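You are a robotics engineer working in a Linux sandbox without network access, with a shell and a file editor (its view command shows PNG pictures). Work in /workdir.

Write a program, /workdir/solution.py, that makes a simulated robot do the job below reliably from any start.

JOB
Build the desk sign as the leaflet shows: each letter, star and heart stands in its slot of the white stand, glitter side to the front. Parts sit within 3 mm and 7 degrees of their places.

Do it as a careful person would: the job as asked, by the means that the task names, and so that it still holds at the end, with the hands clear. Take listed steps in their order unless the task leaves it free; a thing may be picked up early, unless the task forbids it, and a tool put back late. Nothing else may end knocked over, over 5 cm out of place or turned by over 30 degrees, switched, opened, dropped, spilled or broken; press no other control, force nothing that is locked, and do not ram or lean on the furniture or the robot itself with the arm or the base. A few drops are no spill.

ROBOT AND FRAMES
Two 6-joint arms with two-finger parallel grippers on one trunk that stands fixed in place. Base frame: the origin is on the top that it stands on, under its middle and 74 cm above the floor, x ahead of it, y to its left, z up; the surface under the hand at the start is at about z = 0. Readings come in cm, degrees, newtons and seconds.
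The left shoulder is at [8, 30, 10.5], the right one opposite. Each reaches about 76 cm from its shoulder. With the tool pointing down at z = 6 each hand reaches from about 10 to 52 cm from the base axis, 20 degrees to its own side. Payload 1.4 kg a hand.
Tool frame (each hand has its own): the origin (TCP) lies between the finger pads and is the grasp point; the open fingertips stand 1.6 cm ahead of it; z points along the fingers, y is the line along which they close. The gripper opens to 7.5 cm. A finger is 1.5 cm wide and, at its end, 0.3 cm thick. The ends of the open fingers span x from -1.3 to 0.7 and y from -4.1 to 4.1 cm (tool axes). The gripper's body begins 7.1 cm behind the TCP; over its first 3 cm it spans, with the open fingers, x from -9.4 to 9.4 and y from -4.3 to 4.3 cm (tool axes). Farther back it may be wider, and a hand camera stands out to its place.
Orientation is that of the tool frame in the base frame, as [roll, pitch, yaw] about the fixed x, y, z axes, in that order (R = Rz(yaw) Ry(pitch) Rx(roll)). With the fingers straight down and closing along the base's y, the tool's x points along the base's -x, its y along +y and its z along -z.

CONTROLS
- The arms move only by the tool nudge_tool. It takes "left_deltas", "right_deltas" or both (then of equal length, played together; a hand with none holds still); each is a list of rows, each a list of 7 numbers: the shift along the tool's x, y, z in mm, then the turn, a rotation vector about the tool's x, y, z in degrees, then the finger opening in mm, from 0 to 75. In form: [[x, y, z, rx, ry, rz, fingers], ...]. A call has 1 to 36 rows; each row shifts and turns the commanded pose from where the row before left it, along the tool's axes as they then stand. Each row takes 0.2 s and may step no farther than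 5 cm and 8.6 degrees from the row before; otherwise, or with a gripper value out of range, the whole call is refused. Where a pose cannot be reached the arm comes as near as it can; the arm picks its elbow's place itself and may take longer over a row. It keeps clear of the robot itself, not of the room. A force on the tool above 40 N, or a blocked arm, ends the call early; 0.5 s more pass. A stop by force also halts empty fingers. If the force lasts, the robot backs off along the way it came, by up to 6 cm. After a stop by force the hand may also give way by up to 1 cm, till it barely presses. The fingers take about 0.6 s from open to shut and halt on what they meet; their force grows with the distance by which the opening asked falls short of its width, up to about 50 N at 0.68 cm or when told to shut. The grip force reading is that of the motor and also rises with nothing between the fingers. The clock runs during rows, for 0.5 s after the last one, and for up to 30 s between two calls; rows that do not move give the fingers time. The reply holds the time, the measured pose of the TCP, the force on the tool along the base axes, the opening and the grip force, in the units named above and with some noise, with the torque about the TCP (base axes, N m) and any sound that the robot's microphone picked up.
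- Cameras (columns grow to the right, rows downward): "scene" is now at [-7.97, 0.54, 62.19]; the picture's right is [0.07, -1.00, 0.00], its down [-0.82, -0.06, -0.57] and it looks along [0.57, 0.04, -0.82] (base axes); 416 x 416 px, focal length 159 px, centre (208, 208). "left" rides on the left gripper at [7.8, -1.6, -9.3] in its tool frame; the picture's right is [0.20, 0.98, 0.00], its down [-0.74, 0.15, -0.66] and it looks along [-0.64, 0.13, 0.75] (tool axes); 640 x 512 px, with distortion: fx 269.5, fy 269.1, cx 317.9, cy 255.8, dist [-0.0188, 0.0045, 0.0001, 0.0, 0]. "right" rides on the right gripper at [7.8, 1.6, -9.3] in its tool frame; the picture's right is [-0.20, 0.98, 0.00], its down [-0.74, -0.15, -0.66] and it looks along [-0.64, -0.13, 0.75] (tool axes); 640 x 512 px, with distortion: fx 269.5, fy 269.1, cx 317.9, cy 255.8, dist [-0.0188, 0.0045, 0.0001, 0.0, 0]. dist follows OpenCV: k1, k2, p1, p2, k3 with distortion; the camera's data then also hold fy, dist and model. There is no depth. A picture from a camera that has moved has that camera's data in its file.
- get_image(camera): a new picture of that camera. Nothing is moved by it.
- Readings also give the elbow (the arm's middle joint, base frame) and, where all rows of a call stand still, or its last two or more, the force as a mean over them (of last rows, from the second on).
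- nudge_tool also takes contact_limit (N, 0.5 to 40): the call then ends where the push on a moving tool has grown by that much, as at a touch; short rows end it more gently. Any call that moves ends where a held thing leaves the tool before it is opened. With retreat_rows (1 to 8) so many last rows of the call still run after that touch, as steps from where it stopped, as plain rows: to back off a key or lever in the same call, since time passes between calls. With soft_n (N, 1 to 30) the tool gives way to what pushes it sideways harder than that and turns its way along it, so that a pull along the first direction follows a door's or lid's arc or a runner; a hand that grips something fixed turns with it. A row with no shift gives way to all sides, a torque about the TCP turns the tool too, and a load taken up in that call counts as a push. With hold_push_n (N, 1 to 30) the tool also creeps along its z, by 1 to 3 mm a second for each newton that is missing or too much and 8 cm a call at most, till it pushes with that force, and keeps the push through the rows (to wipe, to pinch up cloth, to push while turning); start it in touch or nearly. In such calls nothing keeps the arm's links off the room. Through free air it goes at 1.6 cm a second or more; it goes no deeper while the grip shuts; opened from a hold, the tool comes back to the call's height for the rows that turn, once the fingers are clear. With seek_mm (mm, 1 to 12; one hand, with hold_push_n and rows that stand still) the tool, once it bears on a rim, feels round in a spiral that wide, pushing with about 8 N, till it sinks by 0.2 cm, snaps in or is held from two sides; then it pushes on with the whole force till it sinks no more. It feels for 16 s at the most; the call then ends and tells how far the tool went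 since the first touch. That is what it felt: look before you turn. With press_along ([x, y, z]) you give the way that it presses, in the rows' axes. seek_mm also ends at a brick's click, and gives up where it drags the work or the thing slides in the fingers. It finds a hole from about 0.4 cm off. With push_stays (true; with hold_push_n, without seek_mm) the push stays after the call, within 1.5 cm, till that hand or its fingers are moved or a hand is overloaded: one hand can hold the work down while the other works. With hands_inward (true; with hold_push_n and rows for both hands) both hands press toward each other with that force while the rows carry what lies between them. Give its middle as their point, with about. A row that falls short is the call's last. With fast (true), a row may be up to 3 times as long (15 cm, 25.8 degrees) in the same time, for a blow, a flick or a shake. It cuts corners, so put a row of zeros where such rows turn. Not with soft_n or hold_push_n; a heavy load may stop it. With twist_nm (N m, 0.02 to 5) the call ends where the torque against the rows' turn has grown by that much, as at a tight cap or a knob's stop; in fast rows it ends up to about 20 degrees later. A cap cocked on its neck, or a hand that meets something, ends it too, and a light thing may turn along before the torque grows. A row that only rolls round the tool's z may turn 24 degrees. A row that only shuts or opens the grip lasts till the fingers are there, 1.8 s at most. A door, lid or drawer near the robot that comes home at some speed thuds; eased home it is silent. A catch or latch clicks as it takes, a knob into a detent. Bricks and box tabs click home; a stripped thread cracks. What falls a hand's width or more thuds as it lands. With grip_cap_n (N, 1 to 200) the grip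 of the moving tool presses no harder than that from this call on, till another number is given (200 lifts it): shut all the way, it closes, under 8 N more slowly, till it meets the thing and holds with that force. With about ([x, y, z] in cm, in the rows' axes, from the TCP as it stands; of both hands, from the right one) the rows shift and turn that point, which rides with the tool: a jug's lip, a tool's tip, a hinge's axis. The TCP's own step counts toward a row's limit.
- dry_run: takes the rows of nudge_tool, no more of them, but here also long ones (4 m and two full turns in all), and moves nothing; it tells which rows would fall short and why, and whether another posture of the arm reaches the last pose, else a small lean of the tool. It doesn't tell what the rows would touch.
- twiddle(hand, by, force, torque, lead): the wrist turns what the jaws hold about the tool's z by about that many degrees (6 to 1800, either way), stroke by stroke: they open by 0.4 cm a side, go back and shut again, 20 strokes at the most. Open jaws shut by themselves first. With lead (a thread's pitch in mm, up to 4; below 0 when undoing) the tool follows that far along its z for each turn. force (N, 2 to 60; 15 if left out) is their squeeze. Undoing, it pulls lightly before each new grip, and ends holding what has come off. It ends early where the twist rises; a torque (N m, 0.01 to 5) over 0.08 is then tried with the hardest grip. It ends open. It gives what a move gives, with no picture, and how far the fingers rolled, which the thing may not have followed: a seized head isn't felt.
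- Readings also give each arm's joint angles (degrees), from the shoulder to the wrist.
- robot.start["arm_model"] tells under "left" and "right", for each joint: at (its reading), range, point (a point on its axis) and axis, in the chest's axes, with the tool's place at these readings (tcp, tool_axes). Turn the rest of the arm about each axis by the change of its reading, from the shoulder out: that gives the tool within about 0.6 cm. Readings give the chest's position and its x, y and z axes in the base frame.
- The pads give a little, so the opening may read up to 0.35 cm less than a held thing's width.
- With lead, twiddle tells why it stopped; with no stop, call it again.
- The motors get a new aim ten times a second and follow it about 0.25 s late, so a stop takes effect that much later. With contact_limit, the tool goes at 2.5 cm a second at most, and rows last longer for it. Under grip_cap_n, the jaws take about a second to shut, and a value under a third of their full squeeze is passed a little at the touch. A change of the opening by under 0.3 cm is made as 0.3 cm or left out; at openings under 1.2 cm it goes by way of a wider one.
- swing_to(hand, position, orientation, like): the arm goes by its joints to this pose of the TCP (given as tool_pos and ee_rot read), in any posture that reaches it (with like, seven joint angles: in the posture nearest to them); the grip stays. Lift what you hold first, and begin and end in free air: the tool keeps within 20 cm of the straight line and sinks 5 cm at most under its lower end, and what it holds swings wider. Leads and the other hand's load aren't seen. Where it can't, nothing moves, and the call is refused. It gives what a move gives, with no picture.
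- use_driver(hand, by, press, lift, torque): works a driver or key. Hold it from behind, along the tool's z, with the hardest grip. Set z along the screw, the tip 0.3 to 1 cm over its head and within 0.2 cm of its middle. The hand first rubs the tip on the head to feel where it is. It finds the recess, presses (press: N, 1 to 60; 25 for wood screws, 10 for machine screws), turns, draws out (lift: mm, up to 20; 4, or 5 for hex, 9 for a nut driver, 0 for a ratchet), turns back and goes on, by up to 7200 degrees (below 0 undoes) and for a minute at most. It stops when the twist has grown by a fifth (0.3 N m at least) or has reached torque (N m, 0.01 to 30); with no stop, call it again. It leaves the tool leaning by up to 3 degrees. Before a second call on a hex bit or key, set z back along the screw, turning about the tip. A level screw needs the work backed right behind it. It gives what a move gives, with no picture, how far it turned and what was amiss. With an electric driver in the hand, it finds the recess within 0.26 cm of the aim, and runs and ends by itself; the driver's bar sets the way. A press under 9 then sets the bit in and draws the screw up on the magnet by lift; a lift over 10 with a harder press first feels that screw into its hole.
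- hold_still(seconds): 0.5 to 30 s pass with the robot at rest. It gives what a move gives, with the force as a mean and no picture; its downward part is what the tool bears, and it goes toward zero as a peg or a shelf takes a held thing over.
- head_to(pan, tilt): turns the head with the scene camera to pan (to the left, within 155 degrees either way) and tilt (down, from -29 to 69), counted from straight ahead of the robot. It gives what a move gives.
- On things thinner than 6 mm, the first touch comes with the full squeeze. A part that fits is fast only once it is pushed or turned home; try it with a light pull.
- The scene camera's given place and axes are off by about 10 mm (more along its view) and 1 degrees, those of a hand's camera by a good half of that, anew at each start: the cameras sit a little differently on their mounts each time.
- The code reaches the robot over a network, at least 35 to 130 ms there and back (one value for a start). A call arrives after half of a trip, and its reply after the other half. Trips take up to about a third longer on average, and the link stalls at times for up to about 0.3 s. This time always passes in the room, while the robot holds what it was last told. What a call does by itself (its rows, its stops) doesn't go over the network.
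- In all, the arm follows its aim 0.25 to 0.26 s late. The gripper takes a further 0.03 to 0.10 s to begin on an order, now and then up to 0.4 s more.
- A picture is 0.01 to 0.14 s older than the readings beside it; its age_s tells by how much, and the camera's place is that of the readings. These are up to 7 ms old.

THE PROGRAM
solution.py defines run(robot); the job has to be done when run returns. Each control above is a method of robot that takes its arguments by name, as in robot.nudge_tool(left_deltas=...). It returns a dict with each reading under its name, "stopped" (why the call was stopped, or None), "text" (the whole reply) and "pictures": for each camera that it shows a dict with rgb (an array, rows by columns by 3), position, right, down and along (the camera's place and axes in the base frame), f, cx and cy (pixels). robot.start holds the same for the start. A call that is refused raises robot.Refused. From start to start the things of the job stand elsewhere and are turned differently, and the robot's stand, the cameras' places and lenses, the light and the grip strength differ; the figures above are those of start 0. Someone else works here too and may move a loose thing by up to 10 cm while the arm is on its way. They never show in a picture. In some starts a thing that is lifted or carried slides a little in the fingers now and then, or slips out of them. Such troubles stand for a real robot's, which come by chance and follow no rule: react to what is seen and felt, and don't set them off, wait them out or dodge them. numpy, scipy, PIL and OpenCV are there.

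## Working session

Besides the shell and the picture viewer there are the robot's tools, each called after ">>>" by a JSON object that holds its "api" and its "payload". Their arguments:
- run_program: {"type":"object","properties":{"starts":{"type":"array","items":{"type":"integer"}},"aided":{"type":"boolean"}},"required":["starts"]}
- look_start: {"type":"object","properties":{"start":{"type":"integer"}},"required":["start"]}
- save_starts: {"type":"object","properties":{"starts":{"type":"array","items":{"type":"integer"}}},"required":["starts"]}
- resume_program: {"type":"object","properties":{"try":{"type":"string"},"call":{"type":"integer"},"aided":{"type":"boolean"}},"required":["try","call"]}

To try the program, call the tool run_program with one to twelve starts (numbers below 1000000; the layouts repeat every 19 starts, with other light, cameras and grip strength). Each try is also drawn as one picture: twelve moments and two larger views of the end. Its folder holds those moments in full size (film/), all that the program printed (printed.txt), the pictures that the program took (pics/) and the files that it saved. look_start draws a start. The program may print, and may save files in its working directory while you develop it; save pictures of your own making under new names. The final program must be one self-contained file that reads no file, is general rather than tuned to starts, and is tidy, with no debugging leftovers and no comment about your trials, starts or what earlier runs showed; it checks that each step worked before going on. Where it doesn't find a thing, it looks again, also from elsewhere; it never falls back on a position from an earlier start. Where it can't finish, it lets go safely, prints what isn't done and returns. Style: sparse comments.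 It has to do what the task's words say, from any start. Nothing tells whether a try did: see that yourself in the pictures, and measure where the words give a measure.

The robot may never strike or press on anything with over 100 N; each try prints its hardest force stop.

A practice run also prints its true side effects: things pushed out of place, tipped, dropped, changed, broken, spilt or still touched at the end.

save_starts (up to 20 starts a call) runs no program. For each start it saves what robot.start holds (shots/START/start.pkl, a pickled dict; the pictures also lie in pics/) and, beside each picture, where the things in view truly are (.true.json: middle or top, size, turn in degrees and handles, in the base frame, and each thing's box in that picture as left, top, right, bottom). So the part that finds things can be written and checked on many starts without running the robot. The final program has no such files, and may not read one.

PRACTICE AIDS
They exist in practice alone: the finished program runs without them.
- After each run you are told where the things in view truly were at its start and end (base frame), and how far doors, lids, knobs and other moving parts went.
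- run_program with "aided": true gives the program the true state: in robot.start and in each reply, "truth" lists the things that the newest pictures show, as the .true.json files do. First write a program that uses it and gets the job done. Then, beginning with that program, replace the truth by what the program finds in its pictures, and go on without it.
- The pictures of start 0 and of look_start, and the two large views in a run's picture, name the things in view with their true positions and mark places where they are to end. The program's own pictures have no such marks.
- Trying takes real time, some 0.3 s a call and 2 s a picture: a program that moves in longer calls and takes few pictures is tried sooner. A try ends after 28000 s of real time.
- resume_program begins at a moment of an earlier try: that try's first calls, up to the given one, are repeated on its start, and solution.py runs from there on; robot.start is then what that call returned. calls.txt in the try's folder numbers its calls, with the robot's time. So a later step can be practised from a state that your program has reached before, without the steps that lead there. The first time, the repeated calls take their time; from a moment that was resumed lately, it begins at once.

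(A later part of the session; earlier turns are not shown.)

```bash
cd /workdir; cat src/f_world.py
```

```text
# ---------------------------------------------------------------- the scene

SIGN = ("red star", "V", "O", "T", "E", "blue star", "U", "S", "A", "heart")  # in the order of STAND_SLOTS
STEPS = (("V", "O", "T", "E"), ("red star", "blue star"), ("U", "S", "A"), ("heart",))
ANY_PART = ((0, 0, 2.9), (2.25, THICKNESS / 2, 2.9))
PLAY_IN_SLOT = spread((0.06, 0.06, 0.01), (0.3, 0.3, 1.5))


class Thing(Link):
    """A body with boxes (centre, half size) to keep clear of."""

    def __init__(self, model, name, solid, boxes, slots=()):
        super().__init__(model, None, pose(), np.zeros(6))
        self.name, self.solid, self.boxes = name, solid, boxes
        self.found, self.astray, self.hint = False, False, pose()
        self.spots = [Spot(self, pose((x, y, z - SLOT_DEPTH))) for x, y, z in slots]

    def present(self):
        return self.found and getattr(self.parent, "found", True)


class Spot:
    """A slot; its pose is that of a part seated in it."""

    def __init__(self, thing, T):
        self.thing, self.T, self.part, self.unseen = thing, T, None, False

    def seat(self, flipped):
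        return self.T @ ABOUT_FACE if flipped else self.T

    def pose(self, flipped=False):
        return self.thing.pose() @ self.seat(flipped)


class Part(Thing):
    def __init__(self, model, name):
        self.glitter = {"red star": RED, "heart": RED, "blue star": BLUE}.get(name, GOLD)
        solid, self.points = make_part(name, self.glitter), fill_part(name, 0.2)
        low, high = solid.edges[:, 0].min(0), solid.edges[:, 0].max(0)
        super().__init__(model, name, solid, [((low + high) / 2, (high - low) / 2)])
        self.spot, self.flipped, self.middle = None, False, self.points.mean(0)
        self.front = self.points[(self.points[:, 1] < -0.4) & (self.points[:, 2] > SLOT_DEPTH)]

    def centre(self):
        return apply(self.pose(), self.middle)

    def held_flat(self):
        return abs(self.T[1, 1]) > 0.9

    def floor(self, view):
        """The glossy edges of a part tell little, and next to nothing to the hand that holds it by its faces."""
        edge_on = view.eye and view.eye.part is self and self.held_flat()
        return np.maximum(super().floor(view), spread(0.05, 0.8)) * (50 if edge_on else 1)

    def slip(self, shift, angle):
        """Allows for a slip in the fingers, along and about the tool's axes."""
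        self.doubt(spread(shift, angle), inv(self.T) @ pose(PAD))

    def align(self):
        """A gripped part lies flat between the fingers."""
        normal = np.array([0, np.sign(self.T[1, 1]), 0])
        R = turn(np.cross(self.T[:3, 1], normal)) @ self.T[:3, :3]
        self.expect(pose(self.T[:3, 3] * (1, 0, 1), R), spread((10, 0.04, 10), (0.5, 100, 0.4)))

    def lose(self):
        self.leave()
        self.found = False
        self.place(None, self.pose(), np.zeros(6))

    def enter(self, spot, flipped, sigma=PLAY_IN_SLOT):
        self.leave()
        self.spot, spot.part, self.flipped, self.found = spot, self, flipped, True
        self.place(spot.thing, spot.seat(flipped), sigma)

    def leave(self):
        if self.spot:
            self.spot.part = None
        self.spot = None


def boxes_of(things):
    return [(thing.pose() @ pose(centre), half) for thing in things if thing.found for centre, half in thing.boxes]


def missing(support, due=12):
    return support.due > due and support.share < 0.4


def borne_out(support, least):
    return support.due > 12 and support.share > least


class World:
    def __init__(self, robot):
        self.robot, self.model = robot, Model()
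        model = self.model
        self.hands = [Hand(robot, model, name) for name in HANDS]
        self.head = Link(model, None, pose(), np.zeros(6))
        self.head_camera = Link(model, self.head, pose(), spread((0.8, 0.8, 1.3), 0.8))
        w, d, h = np.array(STAND_SIZE) / 2
        leaflet = [((0, y + 15, 0), (25, 15, z)) for y, z in ((18.5, 4), (20.3, 8), (22.2, 14), (25, 28))]
        walls = [((0, 60, 50), (100, 20, 60)), ((81, 0, 50), (20, 100, 60))]
        self.board = Thing(model, "board", make_board(), [((0, 0, -1), (*np.divide(BOARD_SIZE, 2), 1)), *leaflet, *walls])
        self.stand = Thing(model, "stand", make_stand(), [((0, d / 2, h), (w, d / 2, h)),
                                                          ((0, -d / 2, STEP_TOP / 2), (w, d / 2, STEP_TOP / 2))], STAND_SLOTS)
        half = np.array(HOLDER_SIZE) / 2
        self.holders = [Thing(model, "holder", make_holder(), [(half * (0, 0, 1), half)], HOLDER_SLOTS) for _ in range(2)]
        self.parts = {name: Part(model, name) for name in SIGN}
        self.carriers = [self.stand, *self.holders]
        self.things = [*self.carriers, self.board, *self.parts.values()]
        self.spots = [spot for thing in self.things for spot in thing.spots]
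        for spot in self.spots:
            spot.unseen = spot.thing is not self.stand
        self.fixtures = [corners(h.kinematics.base * (1, 1, 0), (4, 10.3, 0.4)) for h in self.hands]
        self.fixtures.append(np.vstack([corners((0, 0, 2), (5.3, 5.3, 2)), corners((-16, 0, 58), (4, 4, 0))]))
        for hand in self.hands:
            self.calibrate(hand, View(robot.start["pictures"][hand.name]))

    def calibrate(self, hand, view):
        """Finds how the camera sits on its hand from the open fingers."""
        edges = {hand.tool: hand.gripper.outline(hand.width)}
        saved = self.model.save()
        guess = self.model.lock(view, hand.camera, edges)
        if self.model.fit(view, hand.camera, lambda: edges, guess)[hand.tool].share > 0.7:
            return True
        self.model.restore(saved)
        return False

    def picture(self, eye):
        """A new picture from a hand, or from the head if eye is None."""
        name = eye.name if eye else "scene"
        view = View(self.robot.get_image(camera=name)["pictures"][name])
        if eye:
            eye.note(view.read @ inv(eye.mount))
        else:
            self.head.T = view.read
        view.eye, view.camera = eye, eye.camera if eye else self.head_camera
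        return view

    def mask(self, view, unseen=True):
        view.T, view.blocked = view.camera.pose(), np.zeros_like(view.blocked)
        back = inv(view.T)
        for hand in self.hands:
            fingers, arm = hand.pieces()
            block(view, [apply(back, P) for P in (fingers if hand is view.eye else fingers + arm)], 3)
        block(view, [apply(back @ spot.pose(), corners((0, 0, 3.5), (2.1, 0.7, 2.3)))
                     for spot in self.spots if spot.unseen and spot.thing.found and unseen], 1)

    def edges(self, view, skipped=(), border=3):
        self.mask(view)
        things, back = [thing for thing in self.things if thing.present()], inv(view.T)
        found = view.edges([(thing.solid, back @ thing.pose()) for thing in things], border)
        return {thing: e for thing, e in zip(things, found) if len(e[0]) > 2 and thing not in skipped}

    def groups(self, edges):
        """Joins the edges of seated parts to those of the thing that they stand in; the richest come first."""
        groups = {}
        for thing, (P, D, contrast) in edges.items():
            head, T = (thing.parent, thing.T) if getattr(thing, "spot", None) else (thing, pose())
            groups.setdefault(head, []).append((apply(T, P), D @ T[:3, :3].T, contrast))
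        groups = {head: [np.vstack(e) for e in zip(*members)] for head, members in groups.items()}
        return dict(sorted(((h, e) for h, e in groups.items() if len(e[0]) > 15), key=lambda g: -len(g[1][0])))

    def take_in(self, view):
        """Brings the model up to date with a picture. Things that aren't where they were due are left out."""
        model, saved, skipped = self.model, self.model.save(), {}
        guess = model.lock(view, view.camera, self.groups(self.edges(view, border=-10)))
        for _ in range(3):
            model.restore(saved)
            supports = model.fit(view, view.camera, lambda: self.edges(view, skipped), guess)
            gone = {thing: support for thing, support in supports.items() if missing(support)}
            if not gone:
                break
            skipped.update(gone)
        else:
            model.restore(saved)
        view.T = view.camera.pose()
        view.supports = collections.defaultdict(lambda: Support(0, 0), {**supports, **skipped})
        return view

    def see(self, eye, carrier=None):
        """Takes in a new picture, and notes carriers that have left their places; the given one is needed now."""
        view = self.take_in(self.picture(eye))
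        for thing in self.carriers:
            thing.astray |= missing(view.supports[thing], 20 if thing is carrier else 60)
        if carrier and carrier.astray:
            raise Trouble(f"the {carrier.name} isn't where it was")
        return view

    def guess(self, view, thing):
        """Where the colours of a picture best suit the board, the stand or a holder."""
        self.mask(view)
        maps = materials(view)

        def beyond(other, size):
            P = apply(inv(other.pose()), np.dstack([GROUND, GROUND[..., 0] * 0]))
            return (np.abs(P[..., :2]) - np.divide(size, 2)).max(2)
        if thing is self.board:
            mat = from_above(view, maps[MAT], BOARD_TOP)
            return best_rectangle(3 * mat, 1 - mat, BOARD_SIZE, True)
        allowed = beyond(self.board, BOARD_SIZE) < 3
        for other in self.carriers:
            if other.found and not other.astray and other is not thing:
                allowed &= beyond(other, STAND_SIZE[:2] if other is self.stand else HOLDER_SIZE[:2]) > 3
        if any(spot.part for spot in thing.spots):
            allowed &= beyond(thing, (0, 0)) < 18
        if thing is self.stand:
            stone = from_above(view, maps[STONE], 4.5)
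            return best_rectangle(stone, 1 - stone, (33, 11.5), allowed)
        return best_rectangle(from_above(view, maps[WOOD], 2), from_above(view, maps[MAT], 2), (20, 14), allowed)

    def find(self, view, thing, least):
        """Looks for a thing where it is due, then all over the picture, till that share of its edges is found."""
        model, saved, trials = self.model, self.model.save(), []
        if not (thing.found and borne_out(self.take_in(view).supports[thing], least)):
            model.restore(saved)
            was_found, thing.found = thing.found, False
            T = self.guess(self.take_in(view), thing)
            thing.found = True
            sigma = spread((1.5, 1.5, 0.1), (0.7, 0.7, 4)) if thing is self.stand else spread((1.5, 1.5, 0), (0, 0, 3))
            for turned in [T] if thing is self.board else [T, T @ ABOUT_FACE]:
                model.restore(saved)
                thing.place(None, turned, sigma)
                support = self.take_in(view).supports[thing]
                trials.append((support.share + self.darkness(view, thing), support, model.save()))
            _, support, best = max(trials, key=lambda trial: trial[0])
            if not borne_out(support, least):
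                model.restore(saved)
                thing.found, thing.astray, thing.hint = was_found, True, T
                return False
            model.restore(best)
        thing.astray, thing.hint = False, thing.pose()
        return True

    def darkness(self, view, thing):
        """Slots look dark, whether filled or not."""
        if not thing.spots:
            return 0
        P = np.vstack([apply(spot.pose(), [(x, 0, SLOT_DEPTH) for x in (-0.6, 0, 0.6)]) for spot in thing.spots])
        P = apply(inv(view.T), P)
        u = view.pixels(P)
        seen = pick(view.draw([(thing.solid, inv(view.T) @ thing.pose())])[1], u) * (P[:, 2] - 0.8) < 1
        return 1 - pick(view.tones[..., 0], u[seen]).mean() / 150 if seen.any() else 0

    def misfits(self, view, spot, parts):
        """How badly each part, facing either way, would explain the picture at a slot: one table, or none if hidden."""
        self.mask(view, unseen=False)
        back, costs = inv(view.T), np.zeros((len(parts), 2))
        u = view.pixels(apply(back @ spot.pose(), corners((0, 0, 3.6), (2.4, 0.8, 2.4))))
        if not view.inside(u).all():
            return []
        zone = cv2.fillConvexPoly(np.zeros_like(view.blocked), cv2.convexHull(np.int32(u)), 1)
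        if view.blocked[zone > 0].mean() > 0.2:
            return []
        rows, columns = np.nonzero(zone & (view.blocked == 0))
        light = np.percentile(view.tones[rows, columns, 0], 90)
        dark = np.clip(1.5 - 2 * view.tones[..., 0] / light, 0, 1)
        usual = COLOURS @ TONES
        usual = usual[:, 1:] / (15 + usual[:, :1])
        odd = np.minimum(np.linalg.norm(view.hues[:, :, None] - usual[SIDE:].astype(np.float32), axis=3) / 0.5, 1)
        table = np.dstack([dark] * SIDE + [1 - dark[..., None] * (1 - 0.8 * odd)])
        table[..., SIDE] *= 0.6
        for (k, part), flipped in itertools.product(enumerate(parts), (0, 1)):
            labels = view.draw([(part.solid, back @ spot.pose(flipped))])[0][rows, columns]
            costs[k, flipped] = min(table[rows + i, columns + j, labels].mean() for i in (-1, 0, 1) for j in (-1, 0, 1))
        return [costs]

    def unforeseen(self, view, part):
        """A picture's oddness if the part is left out, and the inverse depth of what is known."""
        self.mask(view)
        back = inv(view.T)
        block(view, [apply(back, P) for P in self.fixtures], 2)
        labels, nearness, _ = view.draw([(thing.solid, back @ thing.pose())
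                                         for thing in self.things if thing.present() and thing is not part])
        return oddness(view, labels), nearness

    def cutout(self, view, part, place):
        return Cutout(view, *self.unforeseen(view, part), part, place)

    def strays(self, view, part):
        """Places where a picture shows something of about the size of a part that isn't accounted for."""
        odd, nearness = self.unforeseen(view, part)
        count, owner, sizes, middles = cv2.connectedComponentsWithStats(np.uint8((odd > 0.2) & (nearness > 0)))
        places = []
        for k in range(1, count):
            if sizes[k, cv2.CC_STAT_AREA] > 5:
                depth = 1 / np.median(nearness[owner == k]) - 1
                place = apply(view.T, np.r_[(middles[k] - view.centre) / view.f, 1] * depth)
                if (1.5 < sizes[k, cv2.CC_STAT_AREA] * (depth / view.f) ** 2 < 50 and place[0] > -2 and abs(place[1]) < 58
                        and apply(inv(self.board.pose()), place)[1] < BOARD_SIZE[1] / 2 + 2):
                    places.append(place)
        return places

    def make_out(self, part, cutouts, place):
        """How a loose part lies near a place that several pictures show."""
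        grid = place + np.array(list(itertools.product(np.arange(-4, 4.1, 0.4), repeat=3)))
        votes = np.array([c.odd[c.index(grid, pose()[None])[0]] for c in cutouts])
        solid = (votes.min(0) > -0.3) & (votes.sum(0) > 1) & (grid[:, 2] > 0)
        poses = steps(np.c_[np.tile(grid[solid].mean(0) if solid.any() else place, (2500, 1)),
                            Rotation.random(2500, random_state=0).as_rotvec()])
        poses = poses @ pose(-part.middle)
        ground = Boxes([(self.board.pose() @ pose((0, 0, -BOARD_TOP - 5)), (200, 200, 5)), *boxes_of([self.board])[:1],
                        *boxes_of(self.carriers)])

        def sunk(poses):
            P = part.points[::25] @ poses[:, :3, :3].transpose(0, 2, 1) + poses[:, None, :3, 3]
            return 8 * np.clip(-ground.gaps(P.reshape(-1, 3)) - 0.1, 0, 0.5).reshape(len(poses), -1).sum(1)
        T = trace(cutouts, poses, pose(part.middle), spread(0.35, 10), sunk)
        body = pose((0, 0, 3.5))
        likes = [T @ body @ pose(R=turn(v)) @ inv(body) for v in (np.zeros(3), *np.pi * np.eye(3))]
        return trace(cutouts, np.repeat(likes, 20, 0), body, spread(0.2, 6), sunk)

    def adopt(self, view, part, T, sigma, at, least):
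        """Takes on a new pose for a part, if that share of its edges then shows in the picture."""
        saved, was_found = self.model.save(), part.found
        part.T, part.found = T, True
        part.doubt(sigma, at)
        if borne_out(self.take_in(view).supports[part], least):
            return True
        self.model.restore(saved)
        part.found = was_found
        return False

    def readmit(self, view, part, T, least):
        """Takes a lost part back in at about T: in a slot if it has fallen into one, else loose."""
        for spot, flipped in itertools.product(self.spots, (0, 1)):
            if not spot.part and is_near(spot.pose(flipped), T, 1.3, 25):
                saved = self.model.save()
                part.enter(spot, flipped)
                if borne_out(self.take_in(view).supports[part], 0.75):
                    return True
                part.lose()
                self.model.restore(saved)
        return self.adopt(view, part, T, spread(0.2, 3), pose(part.middle), least)

    def refit(self, view, part, cutouts):
        """Finds how far a held part has slipped in the fingers."""
        free = spread((1, 0, 1), (0, 20, 0)) if part.held_flat() else spread((1, 0.3, 1), (8, 20, 8))
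        at, tool = inv(part.T) @ pose(PAD), part.parent.pose()
        slips = steps(np.random.default_rng(0).normal(size=(1500, 6)) * free * np.linspace(0, 1.2, 1500)[:, None])
        T = inv(tool) @ trace(cutouts, part.pose() @ at @ slips @ inv(at), at, 0.3 * free)
        return (purity(cutouts, tool @ T) > 0.4
                and self.adopt(view, part, T, 0.2 * free, inv(T) @ pose(PAD), 0.65))
```

```bash
cd /workdir; cat src/e_hand.py src/d_filter.py
```

```text
# ---------------------------------------------------------------- the arms

class Trouble(Exception):
    """A step did not work, and things have to be looked at anew."""


def read_pose(reply, hand):
    return pose(reply[hand + "_tool_pos"], Rotation.from_euler("xyz", reply[hand + "_ee_rot"], degrees=True).as_matrix())


class Hand:
    ROW = np.array([0.1, 0.1, 0.1, DEG, DEG, DEG])
    FRICTION = np.array([0.2, 0.3, 0.45, 0.5, 0.45, 0.33]) * DEG

    def __init__(self, robot, model, name):
        self.robot, self.name = robot, name
        self.part, self.unsure, self.inspected, self.lags = None, False, False, []
        self.kinematics, self.gripper = Kinematics(robot.start, name), Gripper(name)
        self.command = read_pose(robot.start, name)
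        self.opening = self.width = min(robot.start[name + "_width"], 7.5)
        self.mount = inv(self.command) @ View(robot.start["pictures"][name]).read
        self.joints = Joints(model, self.kinematics, self.commanded())
        self.tool = Link(model, self.joints, pose(), spread(0.15, 0.3))
        self.camera = Link(model, self.tool, self.mount, spread((0.45, 0.45, 0.7), 0.45))

    def commanded(self):
        return self.kinematics.solve(self.command)[0]

    def note(self, read):
        self.joints.read = self.kinematics.solve(read)[0]

    def solve(self, T):
        """The angles to read when the tool is truly at T, and how far they stay from their limits."""
        q, spare = self.kinematics.solve(inv(self.joints.mount()) @ T @ inv(self.tool.T))
        q = q - self.joints.offsets()
        return q, min(spare + 4 * DEG, self.kinematics.solve(self.kinematics.forward(q))[1])

    def forward(self, q):
        return self.joints.mount() @ self.kinematics.forward(q + self.joints.offsets()) @ self.tool.T

    def skeleton(self, q):
        """The tool's true pose, and spheres along the upper arm (4), the forearm and the wrist."""
        T, points, _ = self.kinematics.chain(q + self.joints.offsets())
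        mount = self.joints.mount()
        _, shoulder, elbow, knuckle, wrist, _ = apply(mount, points)
        S = np.vstack([np.c_[np.linspace(shoulder, elbow, 6)[2:], (4, 4, 4.5, 5.5)],
                       np.c_[np.linspace(elbow, knuckle, 6)[1:], (7, 5.5, 5, 4.5, 4.5)], np.r_[wrist, 4.2]])
        return mount @ T @ self.tool.T, S

    def pieces(self):
        """Convex pieces that hold the hand and the arm, in the base frame."""
        T, S = self.skeleton(self.joints.read)
        S = np.vstack([np.r_[self.kinematics.base - (0, 0, 6), 4.5], S])
        arm = [np.vstack([corners(s[:3], 0.8 * s[3]) for s in pair]) for pair in zip(S, S[1:])]
        return [apply(T, P) for P in self.gripper.pieces(max(self.width, 0))], [*arm, apply(T, self.gripper.boom())]

    def rows(self, path):
        """The rows that lead through the postures, and the commanded pose after them."""
        rows, command = [], self.command
        for q in path:
            row = np.round(step_of(inv(command) @ self.kinematics.forward(q)) / self.ROW, 1)
            command = command @ step(row * self.ROW)
            rows.append([*map(float, row), round(10.0 * self.opening, 1)])
        return {self.name + "_deltas": rows}, command

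    def is_allowed(self, path):
        """Whether the robot finds the way through the postures clear of itself."""
        with contextlib.suppress(self.robot.Refused):
            return "fall short" not in self.robot.dry_run(**self.rows(path[::-(len(path) // 30 + 1)][::-1])[0])["text"]
        return True

    def play(self, path, opening=None):
        """Runs through the postures, one a row. Tells why the motion was stopped, if it was."""
        self.opening = self.opening if opening is None else opening
        path = [q for a, b in zip([self.commanded(), *path], path) for q in self.line(a, b, 4.5)]
        for first in range(0, len(path), 36):
            chunk = path[first:first + 36]
            travel = np.abs(np.diff([self.commanded(), *chunk], axis=0)).sum(0)
            rows, command = self.rows(chunk)
            try:
                self.reply = self.robot.nudge_tool(**rows)
            except self.robot.Refused as refusal:
                return str(refusal)
            self.command, self.width = command, self.reply[self.name + "_width"]
            self.note(read_pose(self.reply, self.name))
            self.joints.fade(travel)
            fell_short = "out of reach" in self.reply["text"] or np.abs(self.joints.read - chunk[-1]).max() > 12 * DEG
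            if self.reply["stopped"] or fell_short:
                why = self.reply["stopped"] or "it fell short"
                self.take_stock()
                return why
        return None

    def take_stock(self):
        """After a stop the commanded pose is unknown, so it is set to where the hand stands."""
        at = {key: self.reply[f"{self.name}_{key}"] for key in ("tool_pos", "ee_rot", "joint angles")}
        self.command = read_pose(self.reply, self.name)
        with contextlib.suppress(self.robot.Refused):
            self.reply = self.robot.swing_to(hand=self.name, position=at["tool_pos"], orientation=at["ee_rot"],
                                             like=at["joint angles"])
            self.note(read_pose(self.reply, self.name))

    def line(self, a, b, pace):
        """Postures from a to b with at most pace cm between them at the tool."""
        shift = step_of(inv(self.kinematics.forward(a)) @ self.kinematics.forward(b))
        angle = max(np.linalg.norm(shift[3:]), np.abs(b - a).max())
        rows = max(np.linalg.norm(shift[:3]) / pace, 15 * angle / pace, angle / (7.5 * DEG))
        return list(np.linspace(a, b, int(rows) + 2)[1:])

    def move(self, path, opening=None):
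        stopped = self.play([*path, path[-1]], opening)
        if stopped:
            raise Trouble(f"the {self.name} hand was stopped: {stopped}")

    def hold(self, part, unsure):
        part.leave()
        self.part, self.unsure, self.inspected = part, unsure, False

    def set_fingers(self, opening):
        self.move([self.commanded()] * 3, opening)

    def shift(self, way, pace):
        """Moves the tool along a straight line."""
        shares = np.linspace(0, 1, int(np.linalg.norm(way) / pace) + 2)[1:]
        self.move([self.kinematics.solve(pose(share * way) @ self.command)[0] for share in shares])

    def approach(self, q, height=1.2):
        """A way into a posture that is the same each time, so that friction and play are too."""
        T = self.kinematics.forward(q)
        high, low = (self.kinematics.solve(lifted(T, h))[0] for h in (height, height / 2))
        _, points, axes = self.kinematics.chain(q)
        swing, tilt = (np.cross(axes[k], T[:3, 3] - points[k]) for k in (0, 4))
        aside = np.array([1, 0, 0, 0, np.clip(-swing @ tilt / (tilt @ tilt), -1.8, 1.8), 1.5]) * DEG
        path = self.line(self.commanded(), high + aside, 0.6)
        path += [high + aside, *np.linspace(high + aside, low, 4)[1:], *np.linspace(low, q, 5)[1:]]
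        return path, -self.FRICTION * np.clip((q - high - aside) / (0.5 * DEG), -1, 1)


# ---------------------------------------------------------------- uncertain poses

def spread(shift, angle):
    """Standard deviations of a pose, from cm and degrees, each one number or three."""
    return np.r_[np.ones(3) * shift, np.ones(3) * angle * DEG]


FLOOR = spread(0.015, 0.08)


class Link:
    """An uncertain pose on a parent link (None: the base frame)."""

    def __init__(self, model, parent, T, sigma):
        self.model, self.parent, self.T = model, parent, T
        self.index = model.add(self, sigma)

    def pose(self):
        return self.T if self.parent is None else self.parent.pose() @ self.T

    def moved(self, T, v):
        return T @ step(v)

    def twists(self):
        """The twist in the base frame that each of the model's unknowns gives this link."""
        J = np.zeros((6, len(self.model.cov))) if self.parent is None else self.parent.twists()
        J[:, self.index] += adjoint(self.pose())
        return J

    def sigma(self):
        return np.sqrt(np.diag(self.model.cov)[self.index])

    def floor(self, view):
        """How exactly one picture can tell the pose at best."""
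        return FLOOR * view.coarseness

    def doubt(self, sigma, at=np.eye(4)):
        A = adjoint(at) * sigma
        self.model.cov[self.index, self.index] += A @ A.T

    def place(self, parent, T, sigma):
        self.parent, self.T = parent, T
        self.model.cov[self.index] = self.model.cov[:, self.index] = 0
        self.doubt(sigma)

    def hand_to(self, parent):
        A = np.eye(len(self.model.cov))
        self.T, A[self.index] = self.model.between(parent, self)
        self.parent, self.model.cov = parent, A @ self.model.cov @ A.T

    def expect(self, T, sigma):
        """Takes in that the pose on the parent is about T."""
        model, H = self.model, np.diag(sigma ** -2)
        term = np.eye(len(model.cov))[self.index], H, H @ step_of(inv(self.T) @ T), FLOOR
        model.cov = model.solve(model.save(), np.zeros(len(model.cov)), [term])[1]


class Offsets(Link):
    def moved(self, T, v):
        return T + v


class Joints(Offsets):
    """An arm whose true angles differ from the read ones by a steady part and by play."""

    STEADY = np.array([1.5, 0.8, 1.0, 2.5, 2.5, 2.2]) * DEG
    PLAY = np.array([0.17, 0.08, 0.12, 0.2, 0.25, 0.2]) * DEG

    def __init__(self, model, kinematics, read):
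        foot = Link(model, None, pose(kinematics.base), spread((1.3, 0.5, 0.5), (0.4, 0.8, 0)))
        super().__init__(model, foot, np.zeros(6), self.PLAY)
        self.steady = Offsets(model, None, np.zeros(6), self.STEADY)
        self.kinematics, self.read = kinematics, read

    def offsets(self):
        return self.T + self.steady.T

    def mount(self):
        return self.parent.T @ pose(-self.kinematics.base)

    def pose(self):
        return self.mount() @ self.kinematics.forward(self.read + self.offsets())

    def twists(self):
        _, points, axes = self.kinematics.chain(self.read + self.offsets())
        J = self.parent.twists()
        J[:, self.index] = J[:, self.steady.index] = adjoint(self.mount()) @ np.vstack([np.cross(points, axes).T, axes.T])
        return J

    def fade(self, travel):
        keep = np.exp(-(travel + 0.1 * travel.max()) / (12 * DEG))
        self.T = self.T * keep
        self.model.cov[self.index] *= keep[:, None]
        self.model.cov[:, self.index] *= keep
        self.doubt(self.PLAY * np.sqrt(1 - keep ** 2))


class Model:
    """A Kalman filter over all links, fed with the edges of their solids in pictures."""

    PIXEL = 0.6

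    def __init__(self):
        self.links, self.cov = [], np.zeros((0, 0))

    def add(self, link, sigma):
        self.links.append(link)
        self.cov = np.pad(self.cov, (0, 6))
        self.cov[-6:, -6:] = np.diag(sigma ** 2)
        return slice(len(self.cov) - 6, len(self.cov))

    def save(self):
        return [link.T for link in self.links], self.cov.copy()

    def restore(self, saved, change=None):
        for link, T in zip(self.links, saved[0]):
            link.T = T if change is None else link.moved(T, change[link.index])
        self.cov = saved[1].copy()

    def between(self, camera, body):
        """A body's pose in the camera, and its steps in its own frame for each unknown."""
        T = body.pose()
        return inv(camera.pose()) @ T, adjoint(inv(T)) @ (body.twists() - camera.twists())

    def uncertainty(self, camera, body):
        J = self.between(camera, body)[1]
        return J @ self.cov @ J.T

    def solve(self, prior, change, terms):
        """One Gauss-Newton step; each term is a body's Jacobian, information, pull and floor."""
        A, b = np.zeros_like(prior[1]), np.zeros(len(change))
        for J, H, g, floor in terms:
            ease = np.linalg.inv(np.eye(6) + H * floor ** 2)
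            A += J.T @ ease @ H @ J
            b += J.T @ ease @ g
        cov = np.linalg.solve(np.eye(len(b)) + prior[1] @ A, prior[1])
        change = cov @ (b + A @ change)
        self.restore(prior, change)
        return change, (cov + cov.T) / 2

    def lock(self, view, camera, groups):
        """Searches in turn for each rigid group of edges that may lie far off. Gives a first guess for fit."""
        prior = self.save()
        change, cov, found = np.zeros(len(self.cov)), self.cov, []
        for body, edges in groups.items():
            T, J = self.between(camera, body)
            rows = slopes(view, T, edges[0], view.normals(apply(T, edges[0]), edges[1] @ T[:3, :3].T))
            doubt = J @ cov @ J.T
            blur = np.sqrt(np.mean(np.sum(rows @ doubt * rows, 1)))
            if blur < 2.2:
                continue
            widths = [w for w in (20, 14, 10, 7, 5, 3.5, 2.5, 2) if w < 1.3 * blur]
            best, score = search(view, edges, T, 1.5 * doubt, widths)
            if score > 0.3:
                found.append((body, best, rows.T @ rows * 15 / len(rows)))
                for _ in range(3):
                    terms = []
                    for other, wanted, H in found:
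                        T, J = self.between(camera, other)
                        terms.append((J, H, H @ step_of(inv(T) @ wanted), FLOOR))
                    change, cov = self.solve(prior, change, terms)
        self.restore(prior)
        return change

    def fit(self, view, camera, find_edges, change, reaches=(5, 3, 2)):
        """Takes in a picture. Gives for each body how many edge points were due and what share was found."""
        prior = self.save()
        self.restore(prior, change)
        for reach in reaches:
            edges = find_edges()
            matches = self.match(view, camera, edges, reach)
            for _ in range(3):
                terms = []
                for body, (u, n, clear) in matches.items():
                    T, J = self.between(camera, body)
                    miss = np.sum((u - view.pixels(apply(T, edges[body][0]))) * n, 1)
                    rows = slopes(view, T, edges[body][0], n)
                    weight = clear / (1 + (miss / (0.4 * reach)) ** 2) ** 2 / self.PIXEL ** 2
                    terms.append((J, rows.T @ (rows * weight[:, None]), rows.T @ (weight * miss), body.floor(view)))
                change, cov = self.solve(prior, change, terms)
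        self.cov = cov
        return self.support(view, camera, edges)

    def match(self, view, camera, edges, reach):
        found, back = {}, inv(camera.pose())
        for body, (P, D, contrast) in edges.items():
            T = back @ body.pose()
            found[body] = view.match(apply(T, P), D @ T[:3, :3].T, contrast, reach)
        return found

    def support(self, view, camera, edges):
        shares = {}
        for body, (P, D, contrast) in edges.items():
            T = inv(camera.pose()) @ body.pose()
            Q = apply(T, P)
            slack = np.clip(0.085 * view.f / Q[:, 2].mean(), 1.2, 2.2)
            u, n, clear = view.match(Q, D @ T[:3, :3].T, contrast, round(slack + 0.8))
            weight = view.free(view.pixels(Q)) * np.minimum(np.linalg.norm(contrast, axis=1), 1) ** 2
            hit = (np.abs(np.sum((u - view.pixels(Q)) * n, 1)) < slack) & (clear > 0.1)
            way = np.abs(D).argmax(1)
            ways = [w @ hit / w.sum() + 0.2 for w in (weight * (way == k) for k in range(3)) if w.sum() > 15]
            shares[body] = Support(weight.sum(), min([weight @ hit / max(weight.sum(), 1e-6), *ways]))
        return shares


Support = collections.namedtuple("Support", "due share")


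def slopes(view, T, P, n):
    """How far a body's points move along image directions n for each step of its pose."""
    Q = apply(T, P)
    g = np.c_[n, -np.sum(n * Q[:, :2], 1) / Q[:, 2]] * view.f / Q[:, 2:] @ T[:3, :3]
    return np.c_[g, np.cross(P, g)]
```

```bash
cd /workdir; cat src/c_vision.py
```

```text
# ---------------------------------------------------------------- pictures

TONES = np.array([[0.3, 1.2, 0], [0.5, -1.2, 1.2], [0.2, 0, -1.2]], np.float32)  # brightness, two hues
GLARE_SLANT, SHEEN_SLANT = 0.19, 0.3


def contrasts():
    """The step in tones across an edge between two labels; zero where it can't be relied on."""
    tones = COLOURS @ TONES
    tones[BACK:] = tones[SIDE] + (tones[BACK:] - tones[SIDE]) * (0, 0.7, 0.7)
    table = (tones[:, None] - tones[None]) / (15 + (tones[:, None, :1] + tones[None, :, :1]) / 2)
    table[GLARE, :SLOT] = table[:SLOT, GLARE] = table[SHEEN] = table[:, SHEEN] = table[SLOT:, SLOT:] = 0
    return table


CONTRAST = contrasts()


class View:
    """A picture, freed of distortion, with the pose of its camera."""

    def __init__(self, picture):
        rgb = np.asarray(picture["rgb"], np.float32)
        self.size = rgb.shape[1::-1]
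        self.f = picture["f"]
        self.coarseness = 1 if "dist" in picture else np.repeat((15, 6), 3)
        self.centre = np.array([picture["cx"], picture["cy"]]) - 0.5
        if "dist" in picture:
            K = np.array([[self.f, 0, self.centre[0]], [0, picture["fy"], self.centre[1]], [0, 0, 1]])
            square = K.copy()
            square[1, 1] = self.f
            maps = cv2.initUndistortRectifyMap(K, np.array(picture["dist"], float), None, square, self.size, cv2.CV_32FC1)
            rgb = np.clip(cv2.remap(rgb, *maps, cv2.INTER_CUBIC, borderMode=cv2.BORDER_REPLICATE), 0, 255)
        self.rgb = rgb
        self.tones = rgb @ TONES
        self.read = frame(picture["right"], picture["down"], picture["along"], picture["position"])
        self.T = self.read
        self.hues = self.tones[..., 1:] / (15 + self.tones[..., :1])
        self.blocked = np.zeros(rgb.shape[:2], np.uint8)

    def pixels(self, P):
        return P[..., :2] / np.maximum(P[..., 2:], 1e-3) * self.f + self.centre

    def inside(self, u, border=3):
        return ((u > border) & (u < np.array(self.size) - 1 - border)).all(-1)

    def free(self, u):
        return self.inside(u) & (pick(self.blocked, u) == 0)

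    def draw(self, bodies):
        """Labels, inverse depths and body numbers of (solid, pose in the camera) pairs."""
        w, h = self.size
        labels, owner = np.zeros((h, w), np.uint8), np.full((h, w), -1, np.int8)
        nearness = np.zeros((h, w), np.float32)
        xs, ys = (((np.arange(n) - c) / self.f).astype(np.float32) for n, c in zip(self.size, self.centre))
        for number, (solid, T) in enumerate(bodies):
            for loops, normal, label in solid.faces:
                n = T[:3, :3] @ normal
                offset = n @ apply(T, loops[0][0])
                if offset > -1e-3:
                    continue
                if solid.glossy:
                    slant = -offset / np.linalg.norm(apply(T, loops[0][0]))
                    label = GLARE if slant < GLARE_SLANT else SHEEN if slant < SHEEN_SLANT else label
                rims = [self.pixels(P) for P in (ahead(apply(T, loop)) for loop in loops) if len(P)]
                if not rims:
                    continue
                x0, y0 = np.maximum(np.floor(rims[0].min(0)), 0).astype(int)
                x1, y1 = np.minimum(np.ceil(rims[0].max(0)) + 1, self.size).astype(int)
                if x0 >= x1 or y0 >= y1:
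                    continue
                mask = np.zeros((y1 - y0, x1 - x0), np.uint8)
                cv2.fillPoly(mask, [np.round((u - (x0, y0)) * 16).astype(np.int32) for u in rims], 1, shift=4)
                a, b, c = (n / offset).astype(np.float32)
                near = np.minimum(a * xs[None, x0:x1] + (b * ys[y0:y1, None] + c),
                                  np.float32(1 / max(apply(T, loops[0])[:, 2].min(), 0.5)))
                won = (mask > 0) & (near > nearness[y0:y1, x0:x1])
                for target, value in ((nearness, near), (labels, label), (owner, number)):
                    np.copyto(target[y0:y1, x0:x1], value, where=won)
        return labels, nearness, owner

    def normals(self, P, D):
        t = unit(self.pixels(P + 0.01 * D) - self.pixels(P))
        return np.stack([-t[..., 1], t[..., 0]], -1)

    def edges(self, bodies, border=3):
        """For each body, its edge points that should show: point, direction and expected contrast."""
        labels, nearness, _ = self.draw(bodies)
        farthest = 1 / np.maximum(cv2.erode(nearness, np.ones((3, 3), np.uint8)), 1e-4)
        found = []
        for solid, T in bodies:
            E = solid.edges
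            P, D = apply(T, E[:, 0]), E[:, 1] @ T[:3, :3].T
            less, more = np.sort([-np.sum(E[:, k] @ T[:3, :3].T * unit(P), 1) for k in (2, 3)], 0)
            shows = (more > SHEEN_SLANT) & (less < GLARE_SLANT) if solid.glossy else (more > 0) & (less * E[:, 4, 0] <= 0)
            u, n = self.pixels(P), self.normals(P, D)
            sides = [pick(labels, u + s * n) for s in (1.6, -1.6, 2.8, -2.8)]
            contrast, wider = CONTRAST[sides[0], sides[1]], CONTRAST[sides[2], sides[3]]
            size = np.linalg.norm(contrast, axis=1)
            keep = (shows & (P[:, 2] > 1) & self.inside(u, border) & (P[:, 2] < pick(farthest, u) + 0.15)
                    & (size > 0.3) & (np.linalg.norm(wider - contrast, axis=1) < 0.4 * size) & (pick(self.blocked, u) == 0))
            found.append((E[keep, 0], E[keep, 1], contrast[keep]))
        return found

    def match(self, P, D, contrast, reach):
        """Looks across each edge point for the expected contrast: where it lies, and how clear it is."""
        u, n = self.pixels(P), self.normals(P, D)
        s = np.arange(-2 * reach - 3, 2 * reach + 4) / 2
        line = u[:, None] + s[:, None] * n[:, None]
        along = n[:, None, ::-1] * (1, -1)
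        tones = sum(sample(self.tones, line + k * along) for k in (-1, 0, 1)) / 3
        change = (tones[:, 4:] - tones[:, :-4]) / (15 + tones[:, :, 0].mean(1))[:, None, None]
        size = np.linalg.norm(contrast, axis=1)
        gain = np.einsum("nsk,nk->ns", change, unit(contrast))
        s = s[2:-2]
        peak = (gain[:, 1:-1] >= gain[:, 2:]) & (gain[:, 1:-1] > gain[:, :-2]) & self.free(line[:, 3:-3])
        peak &= gain[:, 1:-1] > 0.55 * np.linalg.norm(change[:, 1:-1], axis=2)
        merit = np.minimum(gain[:, 1:-1] / size[:, None], 0.8) * peak
        best = (merit * np.exp(-0.5 * (s[1:-1] / reach) ** 2)).argmax(1)
        rows = np.arange(len(u))
        a, b, c = (gain[rows, best + k] for k in range(3))
        shift = s[best + 1] + np.clip(0.25 * (a - c) / np.minimum(a - 2 * b + c, -1e-6), -0.25, 0.25)
        clear = np.clip((merit[rows, best] - 0.12) / 0.3, 0, 1) * np.minimum(size / 0.7, 1)
        return u + shift[:, None] * n, n, clear * self.free(u)

    def agreement(self, edges, poses, width):
        """How well the picture's contrast, taken that wide, bears out the edges at each of many poses."""
        P, D, contrast = edges
        P, D = np.einsum("hij,nj->hni", poses[:, :3, :3], P) + poses[:, None, :3, 3], np.einsum("hij,nj->hni", poses[:, :3, :3], D)
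        u, n = self.pixels(P), self.normals(P, D)
        soft = cv2.GaussianBlur(self.tones, (0, 0), width / 2.5)
        a, b = sample(soft, u + width * n), sample(soft, u - width * n)
        gain = np.sum((a - b) / (15 + (a[..., :1] + b[..., :1]) / 2) * contrast, -1) / np.sum(contrast ** 2, -1)
        seen = self.free(u + width * n) & self.free(u - width * n)
        return np.where(seen, np.clip(gain, -0.4, 0.8), 0.25).mean(1)


def ahead(P, near=0.5):
    """The piece of a polygon that lies before the camera."""
    if P[:, 2].min() > near:
        return P
    kept = []
    for a, b in zip(P, np.roll(P, -1, 0)):
        if a[2] > near:
            kept.append(a)
        if (a[2] > near) != (b[2] > near):
            kept.append(a + (b - a) * (near - a[2]) / (b[2] - a[2]))
    return np.array(kept)


def pick(image, u):
    x, y = (np.clip(u[..., k] + 0.5, 0, image.shape[1 - k] - 1).astype(int) for k in (0, 1))
    return image[y, x]


def sample(image, u):
    u = np.clip(u, -10, 5000).astype(np.float32)
    return cv2.remap(image, u[..., 0], u[..., 1], cv2.INTER_LINEAR, borderMode=cv2.BORDER_REPLICATE)


def steps(v):
    T = np.tile(np.eye(4), (len(v), 1, 1))
    T[:, :3, :3], T[:, :3, 3] = Rotation.from_rotvec(v[:, 3:]).as_matrix(), v[:, :3]
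    return T


def search(view, edges, T, spread, widths, count=900):
    """A wide search for a body's pose in the camera; spread is the covariance of a step in its own frame."""
    rng = np.random.default_rng(0)
    chosen = rng.permutation(len(edges[0]))[:260]
    edges = [e[chosen] for e in edges]
    stiffness = np.linalg.inv(spread + 1e-10 * np.eye(6))
    mean, cov = np.zeros(6), spread
    for width in widths:
        v = rng.multivariate_normal(mean, cov, count, method="eigh")
        v[0] = mean
        score = view.agreement(edges, T @ steps(v), width) - 0.003 * np.sum(v @ stiffness * v, 1)
        best = v[np.argsort(-score)[:count // 30]]
        mean, cov = best[:count // 90].mean(0), 1.5 * np.cov(best.T) + 0.002 * spread
    T = T @ step(mean)
    return T, view.agreement(edges, T[None], widths[-1])[0]


def block(view, pieces, margin):
    """Marks the pixels that convex pieces, given in the camera's frame, may cover."""
    mask = np.zeros_like(view.blocked)
    for P in pieces:
        front, back = P[P[:, 2] > 0.5], P[P[:, 2] <= 0.5]
        cuts = [a + (b - a) * (a[2] - 0.5) / (a[2] - b[2]) for a in front for b in back]
        if len(front):
            u = view.pixels(np.vstack([front, *cuts]))
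            cv2.fillConvexPoly(mask, cv2.convexHull(np.round(u).astype(np.int32)), 1)
    view.blocked |= cv2.dilate(mask, cv2.getStructuringElement(cv2.MORPH_ELLIPSE, (2 * margin + 1,) * 2))


def materials(view):
    """How much each pixel looks like the mat, the holders' wood and the stand's stone."""
    bright = (view.tones[..., 0] > 70) & (view.blocked == 0)
    mat = bright & (view.hues[..., 0] < min(-0.15, np.percentile(view.hues[bright, 0], 1) + 0.12))
    hues = view.hues - (np.median(view.hues[mat], 0) - (-0.32, 0.01) if mat.sum() > 200 else 0)
    distance = np.linalg.norm(hues[:, :, None] - np.float32([(-0.32, 0.01), (0.12, 0.19), (0, 0)]), axis=3)
    maps = ((distance == distance.min(2, keepdims=True)) & bright[..., None]).astype(np.float32)
    maps[view.blocked > 0] = 0.4
    return {MAT: maps[..., 0], WOOD: maps[..., 1], STONE: maps[..., 2]}


GROUND = np.stack(np.meshgrid(np.arange(-10, 90, 0.75), np.arange(-80, 90, 0.75), indexing="ij"), -1)


def from_above(view, image, z):
    P = apply(inv(view.T), np.dstack([GROUND, np.full(GROUND.shape[:2], z)]))
    u = view.pixels(P)
    return np.where(view.inside(u) & (P[..., 2] > 1), sample(image, u), 0.4).astype(np.float32)


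def best_rectangle(inside, around, size, allowed):
    """The place and turn at which a rectangle best covers one map and is framed by another."""
    reach = int(np.hypot(*size) / 1.5) + 5
    grid = np.stack(np.meshgrid(*[np.arange(-reach, reach + 1) * 0.75] * 2, indexing="ij"), -1)
    best = (-np.inf, None)
    for yaw in np.arange(-180, 0, 3) * DEG:
        out = (np.abs(grid @ turn((0, 0, yaw))[:2, :2]) - np.divide(size, 2)).max(2)
        core, ring = np.clip(0.5 - out, 0, 1), np.clip(1.5 - np.abs(out - 1.5), 0, 1)
        score = sum(cv2.filter2D(m, -1, np.float32(k / k.sum())) for m, k in ((inside, core), (around, ring)))
        at = np.unravel_index(np.where(allowed, score, -1).argmax(), score.shape)
        if score[at] > best[0]:
            best = score[at], planar(*GROUND[at], BOARD_TOP, yaw)
    return best[1]


def oddness(view, labels):
    """From 1, where something unforeseen shows, to -1 for bare background; 0 where that can't be told."""
    unclear = (view.blocked > 0) | (cv2.dilate(np.uint8(labels >= GLARE), np.ones((3, 3))) > 0)
    odd = np.ones(labels.shape, np.float32)
    for label in range(GLARE):
        own = (labels == label) & ~unclear
        if own.any():
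            light = np.percentile(view.tones[own, 0], 20 if label in (WOOD_SIDE, STONE_SIDE) else 50)
            darker = np.maximum(1 - view.tones[..., 0] / (light + 1), 0)
            tinted = np.linalg.norm(view.hues - np.median(view.hues[own], 0), axis=2)
            value = 4 * (np.hypot(darker / 0.5, tinted / 0.3) - 1)
            if label == MAT:  # what is dark but keeps the mat's hue may be a shadow
                value = np.minimum(value, np.maximum(8 * (tinted - 0.16), -0.1))
            np.minimum(odd, value, out=odd, where=cv2.dilate(np.uint8(own), np.ones((5, 5))) > 0)
    return np.where(unclear, 0, np.maximum(odd, -1)).astype(np.float32)


class Cutout:
    """What a picture shows of a part near a place, on a coarse grid: oddness, and likeness to its glitter."""

    CELL, SIZE = 0.3, 50

    def __init__(self, view, odd, nearness, part, place):
        self.view, self.back, self.part = view, inv(view.T), part
        P = apply(self.back, place)
        if P[2] < 5:
            P = np.array([1e3, 0, 5])  # far outside the picture
        self.scale = P[2] / self.CELL
        self.corner = P[:2] / P[2] * self.scale - self.SIZE / 2
        grid = np.stack(np.meshgrid(*[np.arange(self.SIZE) + 0.5] * 2), -1)
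        u = (self.corner + grid) / self.scale * view.f + view.centre
        hidden = (nearness * (P[2] - 2.5) > 1) & (odd < 0)
        tint = cv2.blur(view.hues, (3, 3)) @ np.float32(unit((COLOURS @ TONES)[part.glitter, 1:]))
        maps = np.where(hidden, 0.3 * odd, odd), np.clip((tint - 0.36) / 0.12, -0.5, 1) * (odd > 0)
        self.odd, self.glitter = ((sample(cv2.GaussianBlur(m, (0, 0), 0.3 * view.f / self.scale), u) * view.inside(u)).ravel()
                                  for m in maps)

    def index(self, points, poses):
        T = np.float32(self.back @ poses)
        P = T[:, :3, :3] @ np.float32(points.T) + T[:, :3, 3:]
        x, y = (np.clip(P[:, k] / np.maximum(P[:, 2], 1) * np.float32(self.scale) - np.float32(self.corner[k]), 0, self.SIZE - 1)
                for k in (0, 1))
        return y.astype(int) * self.SIZE + x.astype(int)

    def covered(self, points, poses):
        """For each pose, the cells that the points cover."""
        shown = np.zeros((len(poses), self.SIZE ** 2), np.float32)
        shown[np.arange(len(poses))[:, None], self.index(points, poses)] = 1
        return shown

    def sparkle(self, poses):
        """For each pose, how much glitter shows where the part's front would."""
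        facing = np.sum(poses[:, :3, 1] * (poses[:, :3, 3] - self.view.T[:3, 3]), 1) > 0
        return facing * (self.covered(self.part.front, poses) @ self.glitter)

    def score(self, poses):
        return self.covered(self.part.points, poses) @ self.odd + self.sparkle(poses)


def trace(cutouts, poses, at, sigma, penalty=lambda poses: 0, brood=30):
    """Breeds from many poses the one that suits the pictures best; steps are taken in the frame at."""
    def score(T):
        return np.concatenate([sum(c.score(some) for c in cutouts) - penalty(some)
                               for some in np.array_split(T, len(T) // 200 + 1)])
    rng, scores = np.random.default_rng(0), score(poses)
    for kept, scale in zip((80, 64, 48, 32, 24, 16, 8, 6, 4, 4, 3, 3), np.geomspace(1, 0.12, 12)):
        v = rng.normal(size=(kept * brood, 6)) * sigma * scale
        v[::brood] = 0
        trials = np.repeat(poses[np.argsort(-scores)[:kept]], brood, 0) @ at @ steps(v) @ inv(at)
        table = score(trials).reshape(kept, brood)
        poses, scores = trials[np.arange(kept) * brood + table.argmax(1)], table.max(1)
    return poses[scores.argmax()]


def purity(cutouts, T):
    """The mean oddness under the part at pose T, where it can be told."""
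    under = np.concatenate([c.odd[c.covered(c.part.points, T[None])[0] > 0] for c in cutouts])
    return under.sum() / (np.abs(under).sum() + 5)


def back_to_front(cutouts, T):
    """Whether the glitter is on the other face than pose T has it."""
    as_is, turned = sum(c.sparkle(np.array([T, T @ ABOUT_FACE])) for c in cutouts)
    return turned - as_is > 15
```

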